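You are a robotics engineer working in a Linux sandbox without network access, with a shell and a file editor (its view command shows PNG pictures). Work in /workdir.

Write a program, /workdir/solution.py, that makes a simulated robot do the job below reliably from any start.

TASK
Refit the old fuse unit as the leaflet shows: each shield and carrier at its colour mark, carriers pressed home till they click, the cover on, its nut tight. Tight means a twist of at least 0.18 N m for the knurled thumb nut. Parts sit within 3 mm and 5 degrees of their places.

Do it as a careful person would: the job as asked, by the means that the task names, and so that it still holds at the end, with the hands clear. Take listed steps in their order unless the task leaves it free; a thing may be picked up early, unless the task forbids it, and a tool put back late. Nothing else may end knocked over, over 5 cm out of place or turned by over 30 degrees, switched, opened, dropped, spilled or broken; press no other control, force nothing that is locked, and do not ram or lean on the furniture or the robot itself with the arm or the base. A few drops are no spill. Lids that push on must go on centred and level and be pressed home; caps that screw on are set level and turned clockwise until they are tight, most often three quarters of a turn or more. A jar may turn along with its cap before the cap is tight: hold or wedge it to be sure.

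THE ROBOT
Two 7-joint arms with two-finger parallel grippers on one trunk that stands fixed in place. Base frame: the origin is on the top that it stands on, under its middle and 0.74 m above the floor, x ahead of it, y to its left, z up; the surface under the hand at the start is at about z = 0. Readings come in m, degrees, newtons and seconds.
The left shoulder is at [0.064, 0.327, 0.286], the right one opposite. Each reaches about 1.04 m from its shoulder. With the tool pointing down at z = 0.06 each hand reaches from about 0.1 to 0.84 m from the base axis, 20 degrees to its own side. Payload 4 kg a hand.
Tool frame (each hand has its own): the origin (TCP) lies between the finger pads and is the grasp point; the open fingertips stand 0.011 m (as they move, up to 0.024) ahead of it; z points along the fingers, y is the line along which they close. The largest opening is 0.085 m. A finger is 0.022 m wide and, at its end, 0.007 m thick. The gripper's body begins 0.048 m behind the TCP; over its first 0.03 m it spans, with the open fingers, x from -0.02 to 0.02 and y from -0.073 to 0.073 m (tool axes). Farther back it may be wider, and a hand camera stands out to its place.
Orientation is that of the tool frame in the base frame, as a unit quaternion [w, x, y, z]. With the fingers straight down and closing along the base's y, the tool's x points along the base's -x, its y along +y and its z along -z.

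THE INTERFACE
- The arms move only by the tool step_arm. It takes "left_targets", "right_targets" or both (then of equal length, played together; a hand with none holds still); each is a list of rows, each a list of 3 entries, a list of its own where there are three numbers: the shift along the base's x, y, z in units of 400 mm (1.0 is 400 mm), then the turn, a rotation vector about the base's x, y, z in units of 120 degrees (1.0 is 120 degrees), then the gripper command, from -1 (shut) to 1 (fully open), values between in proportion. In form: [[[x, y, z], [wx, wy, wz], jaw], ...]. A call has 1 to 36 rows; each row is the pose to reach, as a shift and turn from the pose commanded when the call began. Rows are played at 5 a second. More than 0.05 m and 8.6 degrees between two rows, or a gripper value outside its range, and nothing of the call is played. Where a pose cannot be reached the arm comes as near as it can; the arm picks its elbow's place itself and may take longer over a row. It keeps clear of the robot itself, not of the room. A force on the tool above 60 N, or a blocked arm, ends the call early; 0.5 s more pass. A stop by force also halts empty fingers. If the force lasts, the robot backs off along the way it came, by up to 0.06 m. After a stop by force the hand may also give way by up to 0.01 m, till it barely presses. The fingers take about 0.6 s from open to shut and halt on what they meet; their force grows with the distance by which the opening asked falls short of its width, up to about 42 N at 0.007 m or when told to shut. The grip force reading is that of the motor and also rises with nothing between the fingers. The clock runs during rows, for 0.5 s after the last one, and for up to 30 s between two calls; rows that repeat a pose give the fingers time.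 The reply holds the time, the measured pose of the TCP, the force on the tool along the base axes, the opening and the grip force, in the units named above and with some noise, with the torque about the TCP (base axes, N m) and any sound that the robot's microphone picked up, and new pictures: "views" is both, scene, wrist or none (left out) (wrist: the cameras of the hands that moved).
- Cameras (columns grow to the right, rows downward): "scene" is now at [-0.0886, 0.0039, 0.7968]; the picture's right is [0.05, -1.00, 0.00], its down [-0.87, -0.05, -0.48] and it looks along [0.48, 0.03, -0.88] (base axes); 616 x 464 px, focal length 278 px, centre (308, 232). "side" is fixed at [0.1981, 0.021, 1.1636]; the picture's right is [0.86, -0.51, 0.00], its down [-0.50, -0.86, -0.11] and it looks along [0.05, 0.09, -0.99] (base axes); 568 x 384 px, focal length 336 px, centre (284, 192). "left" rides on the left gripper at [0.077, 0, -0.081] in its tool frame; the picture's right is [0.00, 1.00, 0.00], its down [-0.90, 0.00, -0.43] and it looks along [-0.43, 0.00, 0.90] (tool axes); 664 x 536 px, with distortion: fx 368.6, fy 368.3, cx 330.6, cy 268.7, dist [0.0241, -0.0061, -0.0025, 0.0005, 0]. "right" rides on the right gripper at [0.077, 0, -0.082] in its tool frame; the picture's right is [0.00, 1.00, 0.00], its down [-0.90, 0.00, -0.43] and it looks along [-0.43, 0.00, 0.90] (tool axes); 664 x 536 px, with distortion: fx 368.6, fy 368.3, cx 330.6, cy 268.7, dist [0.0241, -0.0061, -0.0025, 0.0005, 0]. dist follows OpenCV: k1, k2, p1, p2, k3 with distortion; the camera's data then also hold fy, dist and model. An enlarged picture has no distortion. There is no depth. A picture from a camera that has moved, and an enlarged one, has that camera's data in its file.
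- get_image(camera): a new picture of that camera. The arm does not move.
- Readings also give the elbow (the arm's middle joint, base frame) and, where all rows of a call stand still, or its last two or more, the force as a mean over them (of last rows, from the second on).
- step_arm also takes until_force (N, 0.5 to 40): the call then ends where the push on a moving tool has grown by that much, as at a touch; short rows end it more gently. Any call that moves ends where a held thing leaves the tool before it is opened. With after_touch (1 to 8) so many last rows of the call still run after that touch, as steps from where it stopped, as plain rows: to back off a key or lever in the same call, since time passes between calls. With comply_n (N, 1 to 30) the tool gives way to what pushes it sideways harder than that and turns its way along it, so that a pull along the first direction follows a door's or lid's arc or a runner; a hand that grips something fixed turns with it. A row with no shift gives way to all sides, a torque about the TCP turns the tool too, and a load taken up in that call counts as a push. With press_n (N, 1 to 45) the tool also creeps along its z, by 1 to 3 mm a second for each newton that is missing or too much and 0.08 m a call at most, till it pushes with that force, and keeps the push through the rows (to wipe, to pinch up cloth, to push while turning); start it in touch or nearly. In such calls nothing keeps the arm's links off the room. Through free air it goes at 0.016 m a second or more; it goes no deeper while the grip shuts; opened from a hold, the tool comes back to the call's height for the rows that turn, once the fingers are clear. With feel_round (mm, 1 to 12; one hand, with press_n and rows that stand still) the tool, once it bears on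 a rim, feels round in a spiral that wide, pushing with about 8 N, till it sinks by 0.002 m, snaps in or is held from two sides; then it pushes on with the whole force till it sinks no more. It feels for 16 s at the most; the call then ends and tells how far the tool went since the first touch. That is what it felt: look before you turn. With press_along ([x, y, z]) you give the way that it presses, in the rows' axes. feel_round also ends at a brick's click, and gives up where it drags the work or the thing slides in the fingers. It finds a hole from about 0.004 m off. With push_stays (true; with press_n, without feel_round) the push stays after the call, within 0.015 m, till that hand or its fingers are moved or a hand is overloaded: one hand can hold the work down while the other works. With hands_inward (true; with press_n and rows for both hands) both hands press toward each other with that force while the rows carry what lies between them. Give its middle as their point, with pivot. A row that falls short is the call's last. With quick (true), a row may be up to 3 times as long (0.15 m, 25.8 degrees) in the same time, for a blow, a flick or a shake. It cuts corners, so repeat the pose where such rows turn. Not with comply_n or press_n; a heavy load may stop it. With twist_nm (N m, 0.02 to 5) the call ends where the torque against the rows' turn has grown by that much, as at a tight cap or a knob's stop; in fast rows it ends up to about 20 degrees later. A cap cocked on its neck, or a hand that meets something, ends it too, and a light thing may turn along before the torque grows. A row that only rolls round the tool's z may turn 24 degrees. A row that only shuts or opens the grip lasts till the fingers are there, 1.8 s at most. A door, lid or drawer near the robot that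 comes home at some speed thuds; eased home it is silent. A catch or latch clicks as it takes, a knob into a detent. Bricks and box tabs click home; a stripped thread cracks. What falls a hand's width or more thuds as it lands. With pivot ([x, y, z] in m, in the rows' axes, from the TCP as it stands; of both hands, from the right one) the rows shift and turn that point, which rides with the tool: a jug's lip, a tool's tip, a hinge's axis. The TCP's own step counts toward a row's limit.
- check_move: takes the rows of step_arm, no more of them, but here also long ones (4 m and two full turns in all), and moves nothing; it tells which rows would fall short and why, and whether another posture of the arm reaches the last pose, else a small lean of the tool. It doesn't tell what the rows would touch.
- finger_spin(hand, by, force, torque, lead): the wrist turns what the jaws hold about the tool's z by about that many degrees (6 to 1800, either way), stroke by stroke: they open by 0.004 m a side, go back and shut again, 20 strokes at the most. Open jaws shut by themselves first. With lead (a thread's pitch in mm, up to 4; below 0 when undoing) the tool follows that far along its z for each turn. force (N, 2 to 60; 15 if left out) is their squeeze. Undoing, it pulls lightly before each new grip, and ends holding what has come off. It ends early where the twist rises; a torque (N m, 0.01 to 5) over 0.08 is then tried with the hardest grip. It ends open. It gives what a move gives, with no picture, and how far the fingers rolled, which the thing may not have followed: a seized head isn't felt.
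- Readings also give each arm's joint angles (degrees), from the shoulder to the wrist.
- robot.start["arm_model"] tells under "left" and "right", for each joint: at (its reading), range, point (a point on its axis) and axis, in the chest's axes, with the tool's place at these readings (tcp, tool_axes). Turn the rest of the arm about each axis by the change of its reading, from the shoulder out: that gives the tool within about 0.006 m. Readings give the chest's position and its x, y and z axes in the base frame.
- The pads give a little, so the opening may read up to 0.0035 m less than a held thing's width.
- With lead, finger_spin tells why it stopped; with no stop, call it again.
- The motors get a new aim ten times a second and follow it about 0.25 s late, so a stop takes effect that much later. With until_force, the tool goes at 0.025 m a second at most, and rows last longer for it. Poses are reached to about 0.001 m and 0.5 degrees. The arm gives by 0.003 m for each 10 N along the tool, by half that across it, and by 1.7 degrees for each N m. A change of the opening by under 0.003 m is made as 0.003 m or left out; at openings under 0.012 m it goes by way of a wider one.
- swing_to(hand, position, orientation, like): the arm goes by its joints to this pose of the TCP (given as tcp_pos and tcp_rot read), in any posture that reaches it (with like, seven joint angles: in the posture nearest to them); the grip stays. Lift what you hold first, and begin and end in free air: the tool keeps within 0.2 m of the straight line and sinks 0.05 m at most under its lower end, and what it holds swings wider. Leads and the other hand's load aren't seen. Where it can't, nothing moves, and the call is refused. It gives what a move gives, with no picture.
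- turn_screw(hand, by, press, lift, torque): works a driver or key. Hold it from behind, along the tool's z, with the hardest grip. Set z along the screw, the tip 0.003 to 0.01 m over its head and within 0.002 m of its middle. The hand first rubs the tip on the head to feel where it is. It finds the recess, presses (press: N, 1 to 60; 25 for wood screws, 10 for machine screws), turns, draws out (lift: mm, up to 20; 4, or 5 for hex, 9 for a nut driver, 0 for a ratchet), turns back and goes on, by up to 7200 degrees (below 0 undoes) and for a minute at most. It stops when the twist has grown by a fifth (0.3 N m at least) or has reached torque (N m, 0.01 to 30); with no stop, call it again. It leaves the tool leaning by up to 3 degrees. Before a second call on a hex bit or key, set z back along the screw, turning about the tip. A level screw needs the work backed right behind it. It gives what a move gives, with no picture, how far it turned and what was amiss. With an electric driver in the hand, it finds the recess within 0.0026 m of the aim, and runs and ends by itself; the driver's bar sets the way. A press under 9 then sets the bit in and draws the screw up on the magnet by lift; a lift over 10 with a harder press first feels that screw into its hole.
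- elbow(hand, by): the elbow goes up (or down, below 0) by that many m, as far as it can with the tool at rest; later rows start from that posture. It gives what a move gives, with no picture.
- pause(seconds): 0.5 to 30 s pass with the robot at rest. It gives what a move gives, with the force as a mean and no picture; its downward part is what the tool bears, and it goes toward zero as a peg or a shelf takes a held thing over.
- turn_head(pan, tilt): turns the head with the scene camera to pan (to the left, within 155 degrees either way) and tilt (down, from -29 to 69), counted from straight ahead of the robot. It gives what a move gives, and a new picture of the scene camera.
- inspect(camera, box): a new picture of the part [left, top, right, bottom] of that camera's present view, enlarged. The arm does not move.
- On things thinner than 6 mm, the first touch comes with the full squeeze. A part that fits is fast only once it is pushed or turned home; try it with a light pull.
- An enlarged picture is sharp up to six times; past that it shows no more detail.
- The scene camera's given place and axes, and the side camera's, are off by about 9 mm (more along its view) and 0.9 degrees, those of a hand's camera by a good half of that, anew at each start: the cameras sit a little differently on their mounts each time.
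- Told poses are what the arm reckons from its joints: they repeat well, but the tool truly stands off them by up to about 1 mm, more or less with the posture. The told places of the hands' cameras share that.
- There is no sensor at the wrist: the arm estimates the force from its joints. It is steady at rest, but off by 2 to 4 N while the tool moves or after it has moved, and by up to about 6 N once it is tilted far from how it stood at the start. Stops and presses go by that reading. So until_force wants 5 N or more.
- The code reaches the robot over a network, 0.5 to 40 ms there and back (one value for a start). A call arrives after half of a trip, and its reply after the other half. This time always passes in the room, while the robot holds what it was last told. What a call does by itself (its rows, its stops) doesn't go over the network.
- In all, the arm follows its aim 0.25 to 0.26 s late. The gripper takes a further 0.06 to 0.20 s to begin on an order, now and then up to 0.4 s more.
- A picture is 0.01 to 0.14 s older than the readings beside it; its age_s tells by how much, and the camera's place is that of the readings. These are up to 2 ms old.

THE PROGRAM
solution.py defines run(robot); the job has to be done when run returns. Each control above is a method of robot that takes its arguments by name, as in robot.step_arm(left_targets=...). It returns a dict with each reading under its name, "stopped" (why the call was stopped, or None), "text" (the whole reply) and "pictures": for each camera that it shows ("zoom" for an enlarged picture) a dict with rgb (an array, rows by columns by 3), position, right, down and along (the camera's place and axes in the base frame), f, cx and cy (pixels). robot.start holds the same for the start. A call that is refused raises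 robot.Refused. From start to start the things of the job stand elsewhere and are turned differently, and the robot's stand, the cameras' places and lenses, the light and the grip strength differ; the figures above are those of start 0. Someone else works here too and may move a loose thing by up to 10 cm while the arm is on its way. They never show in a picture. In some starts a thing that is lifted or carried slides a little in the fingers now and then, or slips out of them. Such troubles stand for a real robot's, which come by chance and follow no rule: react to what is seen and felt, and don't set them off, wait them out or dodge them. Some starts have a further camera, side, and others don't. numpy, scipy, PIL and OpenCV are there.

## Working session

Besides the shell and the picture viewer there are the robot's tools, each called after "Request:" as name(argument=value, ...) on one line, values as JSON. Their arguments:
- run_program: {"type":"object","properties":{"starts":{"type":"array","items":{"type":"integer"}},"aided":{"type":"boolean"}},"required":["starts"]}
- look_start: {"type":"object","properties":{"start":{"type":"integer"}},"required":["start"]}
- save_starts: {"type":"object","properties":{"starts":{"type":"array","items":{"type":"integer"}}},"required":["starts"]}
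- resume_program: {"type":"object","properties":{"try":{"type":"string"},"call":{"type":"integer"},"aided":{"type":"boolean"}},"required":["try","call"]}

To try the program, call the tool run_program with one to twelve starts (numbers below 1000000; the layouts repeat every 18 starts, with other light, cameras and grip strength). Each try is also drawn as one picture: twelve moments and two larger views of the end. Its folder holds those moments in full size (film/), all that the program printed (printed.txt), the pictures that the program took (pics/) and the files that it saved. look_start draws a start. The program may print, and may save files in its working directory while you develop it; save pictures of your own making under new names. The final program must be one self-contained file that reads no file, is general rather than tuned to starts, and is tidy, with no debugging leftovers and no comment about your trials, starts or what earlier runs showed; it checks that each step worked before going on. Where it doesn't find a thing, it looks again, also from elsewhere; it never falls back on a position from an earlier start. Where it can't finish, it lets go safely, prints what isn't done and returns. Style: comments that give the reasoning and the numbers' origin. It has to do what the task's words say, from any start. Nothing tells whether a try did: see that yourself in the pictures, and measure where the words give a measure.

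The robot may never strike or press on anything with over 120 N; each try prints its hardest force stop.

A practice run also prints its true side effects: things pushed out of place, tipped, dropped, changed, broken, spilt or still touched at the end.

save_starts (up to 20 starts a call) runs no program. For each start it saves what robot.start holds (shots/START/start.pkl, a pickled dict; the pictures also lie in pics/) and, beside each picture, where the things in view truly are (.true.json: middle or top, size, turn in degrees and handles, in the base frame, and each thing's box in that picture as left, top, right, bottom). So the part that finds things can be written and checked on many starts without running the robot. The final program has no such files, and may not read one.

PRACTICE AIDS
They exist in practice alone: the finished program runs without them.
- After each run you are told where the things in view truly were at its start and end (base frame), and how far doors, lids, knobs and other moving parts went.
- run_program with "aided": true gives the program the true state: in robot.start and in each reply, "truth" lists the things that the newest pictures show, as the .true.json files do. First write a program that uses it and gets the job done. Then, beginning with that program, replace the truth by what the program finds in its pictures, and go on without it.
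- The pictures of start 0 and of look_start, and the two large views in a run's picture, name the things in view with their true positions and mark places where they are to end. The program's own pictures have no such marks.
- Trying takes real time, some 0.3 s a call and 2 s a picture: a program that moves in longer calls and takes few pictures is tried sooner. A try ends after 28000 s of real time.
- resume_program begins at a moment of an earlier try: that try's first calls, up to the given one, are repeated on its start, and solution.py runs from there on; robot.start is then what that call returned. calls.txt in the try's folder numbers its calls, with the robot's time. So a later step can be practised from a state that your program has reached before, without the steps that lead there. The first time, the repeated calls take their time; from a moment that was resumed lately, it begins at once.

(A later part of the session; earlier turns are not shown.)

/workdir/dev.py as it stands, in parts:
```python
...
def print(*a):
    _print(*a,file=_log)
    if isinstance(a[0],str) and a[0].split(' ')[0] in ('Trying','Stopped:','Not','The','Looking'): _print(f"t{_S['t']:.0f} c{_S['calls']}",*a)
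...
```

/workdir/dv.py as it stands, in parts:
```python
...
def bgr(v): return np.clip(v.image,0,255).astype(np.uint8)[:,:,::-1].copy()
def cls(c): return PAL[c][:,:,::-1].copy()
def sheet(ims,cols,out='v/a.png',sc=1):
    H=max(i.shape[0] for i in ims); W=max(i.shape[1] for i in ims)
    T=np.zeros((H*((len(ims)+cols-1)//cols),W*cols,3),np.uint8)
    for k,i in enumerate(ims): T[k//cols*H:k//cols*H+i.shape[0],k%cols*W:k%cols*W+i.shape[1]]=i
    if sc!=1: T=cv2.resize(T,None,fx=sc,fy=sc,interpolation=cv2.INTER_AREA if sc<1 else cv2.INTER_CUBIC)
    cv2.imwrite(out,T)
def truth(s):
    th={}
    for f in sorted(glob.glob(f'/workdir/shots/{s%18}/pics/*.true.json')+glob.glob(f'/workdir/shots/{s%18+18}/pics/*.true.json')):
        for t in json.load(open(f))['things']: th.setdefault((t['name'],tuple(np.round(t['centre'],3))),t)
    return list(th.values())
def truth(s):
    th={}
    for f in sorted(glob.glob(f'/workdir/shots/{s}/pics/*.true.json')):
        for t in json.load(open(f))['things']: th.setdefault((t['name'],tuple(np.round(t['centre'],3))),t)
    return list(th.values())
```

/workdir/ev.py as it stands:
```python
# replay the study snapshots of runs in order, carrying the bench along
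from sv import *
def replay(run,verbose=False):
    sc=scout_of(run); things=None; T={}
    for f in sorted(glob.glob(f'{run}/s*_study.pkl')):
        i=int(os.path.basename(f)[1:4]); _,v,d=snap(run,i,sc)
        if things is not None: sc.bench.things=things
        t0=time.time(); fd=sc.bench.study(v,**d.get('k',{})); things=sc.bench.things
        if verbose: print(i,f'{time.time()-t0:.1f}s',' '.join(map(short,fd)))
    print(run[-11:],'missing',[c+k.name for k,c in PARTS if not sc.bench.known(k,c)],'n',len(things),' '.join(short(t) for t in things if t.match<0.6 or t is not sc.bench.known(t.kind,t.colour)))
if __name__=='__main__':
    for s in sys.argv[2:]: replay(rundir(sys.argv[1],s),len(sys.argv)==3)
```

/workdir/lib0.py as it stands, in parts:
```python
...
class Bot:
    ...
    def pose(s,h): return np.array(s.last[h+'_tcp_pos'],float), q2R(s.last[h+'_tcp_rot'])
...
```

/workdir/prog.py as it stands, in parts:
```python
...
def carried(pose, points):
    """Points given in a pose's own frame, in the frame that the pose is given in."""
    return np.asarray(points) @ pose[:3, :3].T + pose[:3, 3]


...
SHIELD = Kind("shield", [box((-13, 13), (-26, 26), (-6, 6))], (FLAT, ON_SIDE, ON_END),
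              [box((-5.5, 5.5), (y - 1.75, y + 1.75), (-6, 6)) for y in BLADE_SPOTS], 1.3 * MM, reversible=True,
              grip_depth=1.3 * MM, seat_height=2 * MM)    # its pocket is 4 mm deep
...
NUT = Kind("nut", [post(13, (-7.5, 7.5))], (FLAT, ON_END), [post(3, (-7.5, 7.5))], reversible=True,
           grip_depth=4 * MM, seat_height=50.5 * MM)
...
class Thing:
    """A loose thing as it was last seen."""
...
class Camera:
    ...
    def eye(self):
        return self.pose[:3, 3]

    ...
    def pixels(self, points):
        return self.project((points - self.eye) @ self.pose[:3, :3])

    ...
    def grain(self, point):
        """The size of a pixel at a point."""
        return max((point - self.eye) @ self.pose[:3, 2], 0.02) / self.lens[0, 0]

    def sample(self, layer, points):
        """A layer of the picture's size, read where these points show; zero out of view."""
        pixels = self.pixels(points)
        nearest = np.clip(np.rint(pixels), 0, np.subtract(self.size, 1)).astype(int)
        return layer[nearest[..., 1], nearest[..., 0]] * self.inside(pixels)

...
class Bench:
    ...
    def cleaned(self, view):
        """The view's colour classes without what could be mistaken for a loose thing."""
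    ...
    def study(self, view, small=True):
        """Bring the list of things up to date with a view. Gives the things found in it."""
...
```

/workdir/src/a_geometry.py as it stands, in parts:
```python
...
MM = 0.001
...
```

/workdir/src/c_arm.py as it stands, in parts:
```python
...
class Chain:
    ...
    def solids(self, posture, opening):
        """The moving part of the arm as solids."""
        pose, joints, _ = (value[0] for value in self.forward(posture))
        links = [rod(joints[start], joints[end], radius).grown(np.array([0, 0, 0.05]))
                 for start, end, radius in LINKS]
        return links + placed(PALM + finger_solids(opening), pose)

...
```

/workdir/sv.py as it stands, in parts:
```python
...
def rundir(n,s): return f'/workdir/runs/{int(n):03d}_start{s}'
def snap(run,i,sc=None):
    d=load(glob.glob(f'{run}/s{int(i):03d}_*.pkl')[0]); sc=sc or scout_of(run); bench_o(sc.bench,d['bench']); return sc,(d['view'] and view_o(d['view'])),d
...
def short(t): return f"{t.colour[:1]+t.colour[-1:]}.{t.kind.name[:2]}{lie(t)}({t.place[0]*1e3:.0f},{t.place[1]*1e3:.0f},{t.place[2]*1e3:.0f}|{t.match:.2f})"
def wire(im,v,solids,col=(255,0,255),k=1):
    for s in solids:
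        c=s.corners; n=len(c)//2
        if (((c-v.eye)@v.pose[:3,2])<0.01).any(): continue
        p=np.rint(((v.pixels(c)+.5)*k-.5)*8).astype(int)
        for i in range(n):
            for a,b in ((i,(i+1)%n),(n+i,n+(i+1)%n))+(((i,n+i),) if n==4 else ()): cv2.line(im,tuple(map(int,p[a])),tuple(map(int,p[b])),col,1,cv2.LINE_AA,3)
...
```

```bash
cd /workdir && python3 ev.py 10 5 | cut -c1-250; python3 - <<'E'
from dv import *
for t in truth(5): print(t['name'],t['centre'],t['yaw'],t.get('tilt'))
E
```

```text
8 0.1s .hoF(307,-557,11|0.55) .coF(442,66,21|0.85)
9 0.5s .coF(442,65,20|0.88) rd.shF(245,93,6|1.00) gn.shF(353,2,6|1.00) be.shF(205,4,6|1.00) yw.shF(315,106,6|0.93)
10 0.9s rd.shF(245,93,6|1.00) be.shF(205,4,6|1.00) gy.caF(73,89,31|0.86) we.shF(132,-33,6|0.89) yw.shF(315,106,6|0.94)
11 1.0s .hoF(306,-558,11|0.21) .coF(442,65,19|0.58) rd.shF(245,93,6|0.44) gn.shF(353,2,6|1.00) be.shF(205,4,6|1.00) we.caS(467,-554,11|0.54) yw.caF(358,-456,31|0.86)
12 0.8s .hoF(307,-558,11|0.19) rd.shF(245,93,6|0.44) be.shF(205,4,6|0.99) we.shF(132,-33,6|0.90)
13 0.4s .hoF(306,-558,10|0.54) be.caS(447,-654,11|0.87) we.caS(467,-554,11|0.86) yw.caF(358,-457,31|0.88)
14 0.1s .hoF(306,-558,10|0.39)
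15 0.5s .hoF(306,-558,10|0.17) rd.caS(92,-487,11|0.97)
16 1.2s .hoF(304,-557,10|0.99) rd.caS(92,-487,11|0.94) gn.caF(263,-557,34|0.69) gy.caF(264,-610,34|0.77) .nuF(233,-761,7|0.97)
17 0.4s .coF(442,65,20|0.79) rd.shF(247,93,6|1.00) gn.shF(354,2,6|0.97) yw.shF(316,106,6|0.99)
18 0.4s be.shF(205,5,6|0.96) gy.caF(86,90,31|0.86) we.shF(132,-32,6|0.85)
19 0.1s 
20 1.1s .hoF(304,-557,10|0.34) gn.caS(263,-554,32|0.82) be.caS(446,-655,11|0.91) gy.caF(263,-610,34|0.49) we.caS(465,-554,11|0.81) .nuF(233,-761,7|0.62)
/010_start5 missing ['greyshield'] n 15 gy.caF(264,-610,34|0.77)
fuse shield [0.132, -0.032, 0.006] -120.0 0
fuse shield [0.246, 0.093, 0.006] -171.0 0
fuse shield [0.205, 0.004, 0.006] 173.0 0
fuse shield [0.354, 0.002, 0.006] -24.0 0
fuse shield [0.079, 0.092, 0.006] -103.0 0
fuse shield [0.316, 0.106, 0.006] -98.0 0
fuse cover [0.442, 0.065, 0.029] -85.0 0
fuse carrier [0.475, -0.552, 0.011] 17.0 90
fuse carrier [0.083, -0.485, 0.011] 169.0 90
fuse carrier [0.455, -0.658, 0.011] -14.0 90
fuse carrier [0.264, -0.558, 0.026] -90.0 0
fuse carrier [0.264, -0.611, 0.026] -90.0 0
fuse carrier [0.358, -0.457, 0.022] -76.0 0
knurled thumb nut [0.233, -0.761, 0.008] 51.0 0
carrier holder [0.305, -0.558, 0.011] -90.0 0
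fuse unit leaflet [0.625, -0.223, 0.133] -91.0 0
```

```bash
cd /workdir && cat > cv.py <<'E'
# crops round a place: cv.py run:start:snap:x:y ...
from sv import *
ims=[]
for a in sys.argv[1:]:
    n,s,i,x,y=a.split(':'); sc,v,d=snap(rundir(n,s),i); c=sc.bench.cleaned(v); f=sc.bench.study(v,**d.get('k',{}))
    p=np.array([int(x),int(y),15])*MM; u=v.pixels(p); r=0.06/v.grain(p); k=150/r
    M=np.float32([[k,0,150-k*u[0]],[0,k,150-k*u[1]]]); im=cv2.warpAffine(bgr(v),M,(300,300),flags=cv2.INTER_CUBIC); w=cv2.warpAffine(cls(c),M,(300,300),flags=cv2.INTER_NEAREST)
    class V: eye=v.eye; pose=v.pose; pixels=staticmethod(lambda q:v.pixels(q)*k+M[:,2])
    for t in f: wire(w,V,t.solids())
    print(a,[short(t) for t in f if np.linalg.norm(t.place-p)<.06]); ims+=[im,w]
sheet(ims,4)
E
python3 cv.py 10:5:10:79:92 10:5:18:79:92 10:5:20:264:-558 10:5:16:264:-558
```

```text
10:5:10:79:92 ['gy.caF(73,89,31|0.86)']
10:5:18:79:92 ['gy.caF(86,90,31|0.86)']
10:5:20:264:-558 ['.hoF(304,-557,10|0.34)', 'gn.caS(263,-554,32|0.82)', 'gy.caF(263,-610,34|0.49)']
10:5:16:264:-558 ['.hoF(304,-557,10|0.99)', 'gn.caF(263,-557,34|0.69)', 'gy.caF(264,-610,34|0.77)']
```

View /workdir/v/a.png

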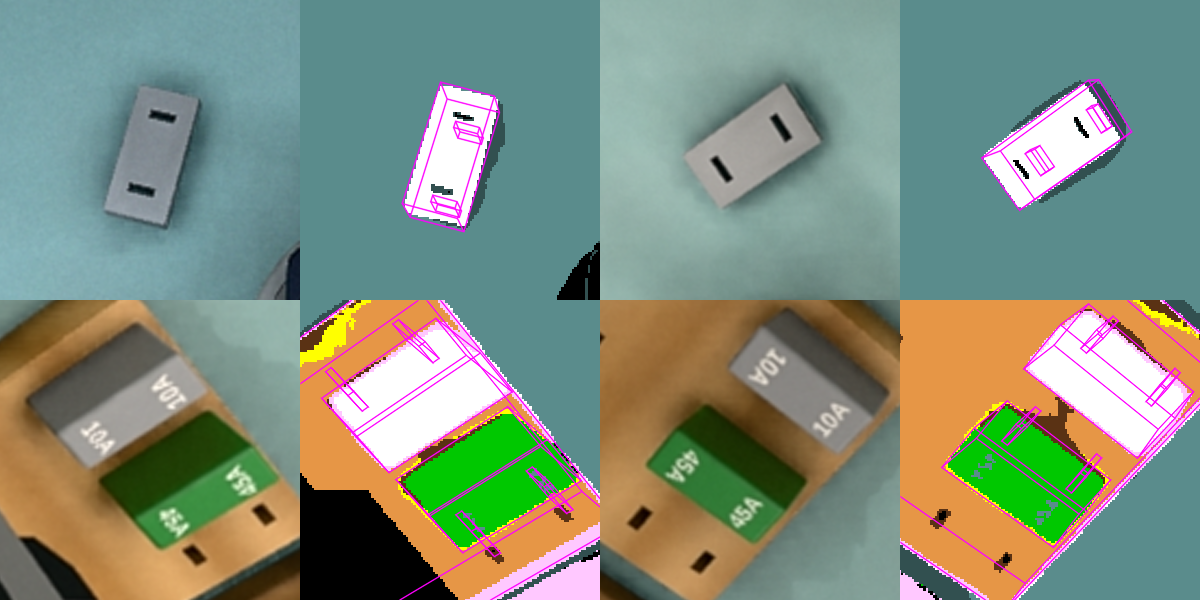

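```bash
cd /workdir && cat > t13.py <<'E'
from sv import *
import prog
def dbg(a):
    n,s,i,x,y=a.split(':'); sc,v,d=snap(rundir(n,s),i); p=np.array([int(x),int(y),15])*MM
    ft,bp=prog.fit_thing,prog.best_pose
    def f(view,kind,pose,*a,**k):
        P,sh=ft(view,kind,pose,*a,**k)
        if np.linalg.norm(P[:3,3]-p)<.04: print('   fit',short(Thing(kind,'',P,sh)))
        return P,sh
    def b(*a):
        s_,P=bp(*a)
        if np.linalg.norm(P[:3,3]-p)<.04: print('  guess',round(s_),len(a[2]),short(Thing(NUT,'',P,0)))
        return s_,P
    prog.fit_thing,prog.best_pose=f,b; print(a); sc.bench.study(v); prog.fit_thing,prog.best_pose=ft,bp
for a in sys.argv[1:]: dbg(a)
E
python3 t13.py 10:5:10:79:92 10:5:18:79:92 10:5:20:264:-558
```

```text
10:5:10:79:92
  guess 645 2 .nuF(80,91,6|0.00)
  guess 652 4 .nuF(73,89,31|0.00)
  guess 627 4 .nuS(77,91,11|0.00)
   fit .caF(73,89,31|0.92)
   fit .shF(79,92,6|0.84)
   fit .caS(78,92,11|0.38)
10:5:18:79:92
  guess 568 2 .nuF(80,94,6|0.00)
  guess 578 4 .nuF(87,90,31|0.00)
  guess 544 4 .nuS(80,92,11|0.00)
   fit .caF(86,90,31|0.94)
   fit .shF(79,92,6|0.87)
   fit .caS(79,93,11|0.51)
10:5:20:264:-558
  guess 884 2 .nuF(261,-541,27|0.00)
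  guess 1276 4 .nuF(263,-555,34|0.00)
  guess 1272 4 .nuS(263,-553,32|0.00)
   fit .caF(263,-556,34|0.83)
   fit .caS(263,-554,32|0.86)
   fit .shF(261,-541,27|0.53)
```

```bash
cd /workdir && cat > t14.py <<'E'
from sv import *
import prog
ft=prog.fit_thing; out={}
def slot(view,pose):
    val=np.log(view.image.max(2)+4); up=np.sign(pose[2,2])*6
    at=lambda ys:np.array([view.sample(val,carried(pose,np.array([(x,y,up) for x in (-3,0,3)])*MM)).mean() for y in ys])
    return (at((-15,15))-np.median(at((-21,-9,0,9,21)))).max()
for run in sorted(glob.glob('runs/01[01]*')):
    for f in sorted(glob.glob(f'{run}/s*_study.pkl'))[:30]:
        i=int(os.path.basename(f)[1:4]); sc,v,d=snap(run,i); T=d['truth']; T=T['things'] if isinstance(T,dict) else T
        if not T: continue
        def g(view,kind,pose,*a,**k):
            P,sh=ft(view,kind,pose,*a,**k)
            if kind is SHIELD and abs(P[2,2])>.9 and sh>.4:
                t=min(T,key=lambda t:np.linalg.norm(view.pixels(np.array(t['centre']))-view.pixels(P[:3,3])))
                out.setdefault((t['name'],int(view.sample(view.classes,P[:3,3])),'H' if v.eye[2]>.7 else 'w'),[]).append(round(float(slot(view,P)),2))
            return P,sh
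        prog.fit_thing=g; sc.bench.study(v,**d['k'])
for k in sorted(out): print(k,len(out[k]),sorted(out[k])[:3],sorted(out[k])[-5:])
E
python3 t14.py
```

```text
('fuse carrier', 0, 'H') 27 [1.99, 1.99, 2.02] [3.43, 5.12, 5.12, 5.12, 5.12]
('fuse carrier', 0, 'w') 1 [5.46] [5.46]
('fuse carrier', 1, 'H') 1 [0.21] [0.21]
('fuse carrier', 3, 'H') 22 [-1.45, -1.39, -1.39] [0.01, 0.01, 0.4, 1.85, 1.85]
('fuse carrier', 3, 'w') 17 [-0.47, -0.42, -0.37] [-0.0, 0.01, 0.02, 0.09, 0.26]
('fuse carrier', 7, 'H') 13 [-0.0, -0.0, -0.0] [0.01, 0.01, 0.01, 0.01, 0.01]
('fuse carrier', 7, 'w') 3 [-0.02, 0.01, 0.01] [-0.02, 0.01, 0.01]
('fuse carrier', 8, 'H') 18 [-0.17, -0.13, -0.1] [0.28, 0.29, 0.3, 0.3, 0.31]
('fuse carrier', 8, 'w') 4 [-0.28, -0.28, -0.24] [-0.28, -0.28, -0.24, 0.17]
('fuse carrier', 9, 'H') 14 [-0.02, -0.02, -0.01] [0.33, 0.34, 0.35, 0.35, 0.38]
('fuse carrier', 9, 'w') 5 [0.02, 0.25, 0.28] [0.02, 0.25, 0.28, 0.38, 0.41]
('fuse carrier', 10, 'H') 13 [-0.04, -0.03, -0.03] [4.95, 4.95, 4.95, 4.97, 4.97]
('fuse carrier', 10, 'w') 5 [0.0, 0.0, 0.11] [0.0, 0.0, 0.11, 0.12, 0.28]
('fuse shield', 0, 'H') 12 [1.16, 1.16, 1.17] [3.9, 4.33, 4.33, 4.4, 4.4]
('fuse shield', 0, 'w') 6 [0.0, 0.0, 0.0] [0.0, 0.0, 0.0, 2.98, 2.98]
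('fuse shield', 3, 'H') 56 [-2.56, -2.56, -2.56] [0.82, 0.82, 0.82, 0.96, 0.96]
('fuse shield', 3, 'w') 29 [-3.79, -3.0, -3.0] [-0.74, -0.74, -0.74, 1.7, 1.7]
('fuse shield', 6, 'H') 1 [-0.83] [-0.83]
('fuse shield', 7, 'H') 14 [-1.25, -1.24, -0.94] [-0.7, -0.69, -0.69, -0.68, -0.67]
('fuse shield', 7, 'w') 11 [-2.25, -1.46, -1.31] [-0.97, -0.95, -0.92, -0.7, -0.63]
('fuse shield', 8, 'H') 22 [-1.07, -1.01, -1.01] [-0.84, -0.8, -0.8, -0.78, -0.77]
('fuse shield', 8, 'w') 15 [-2.33, -1.63, -1.37] [-0.91, -0.91, -0.86, -0.72, -0.67]
('fuse shield', 9, 'H') 22 [-1.23, -1.23, -1.22] [-0.85, -0.84, -0.83, -0.82, -0.82]
('fuse shield', 9, 'w') 6 [-2.53, -2.34, -1.89] [-2.34, -1.89, -1.69, -1.59, -1.09]
('fuse shield', 10, 'H') 22 [-1.08, -1.07, -1.06] [-0.93, -0.93, -0.92, -0.9, -0.89]
('fuse shield', 10, 'w') 16 [-2.06, -1.91, -1.85] [-1.0, -0.96, -0.89, 4.12, 4.12]
('knurled thumb nut', 6, 'H') 1 [-0.07] [-0.07]
('knurled thumb nut', 8, 'w') 2 [-0.19, -0.0] [-0.19, -0.0]
```

```bash
cd /workdir && python3 cv.py 11:0:13:421:-265 11:0:52:421:-265 11:3:13:417:-231 11:3:62:417:-231 10:7:13:363:-459 10:5:13:475:-552 2>&1 | tail -8
```

```text
11:0:13:421:-265 ['.hoF(380,-267,10|0.83)', 'be.caF(424,-318,34|0.72)', 'we.caF(421,-265,34|0.88)', 'yw.caF(418,-212,34|0.85)']
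11:0:52:421:-265 ['.hoF(380,-268,9|0.65)', 'be.caF(424,-319,34|0.78)', 'we.caF(420,-266,34|0.96)', 'yw.caF(418,-213,34|0.88)']
11:3:13:417:-231 ['.hoF(378,-240,10|0.75)', 'be.caF(431,-280,34|0.75)', 'we.caF(417,-229,34|0.85)']
11:3:62:417:-231 ['.hoF(378,-242,10|0.67)', 'be.caF(431,-283,34|0.71)', 'we.caF(418,-231,34|0.92)', 'yw.caF(404,-180,34|0.98)']
10:7:13:363:-459 ['.hoF(324,-460,10|0.87)', 'we.caF(365,-459,34|0.71)']
10:5:13:475:-552 ['we.caS(467,-554,11|0.86)']
```

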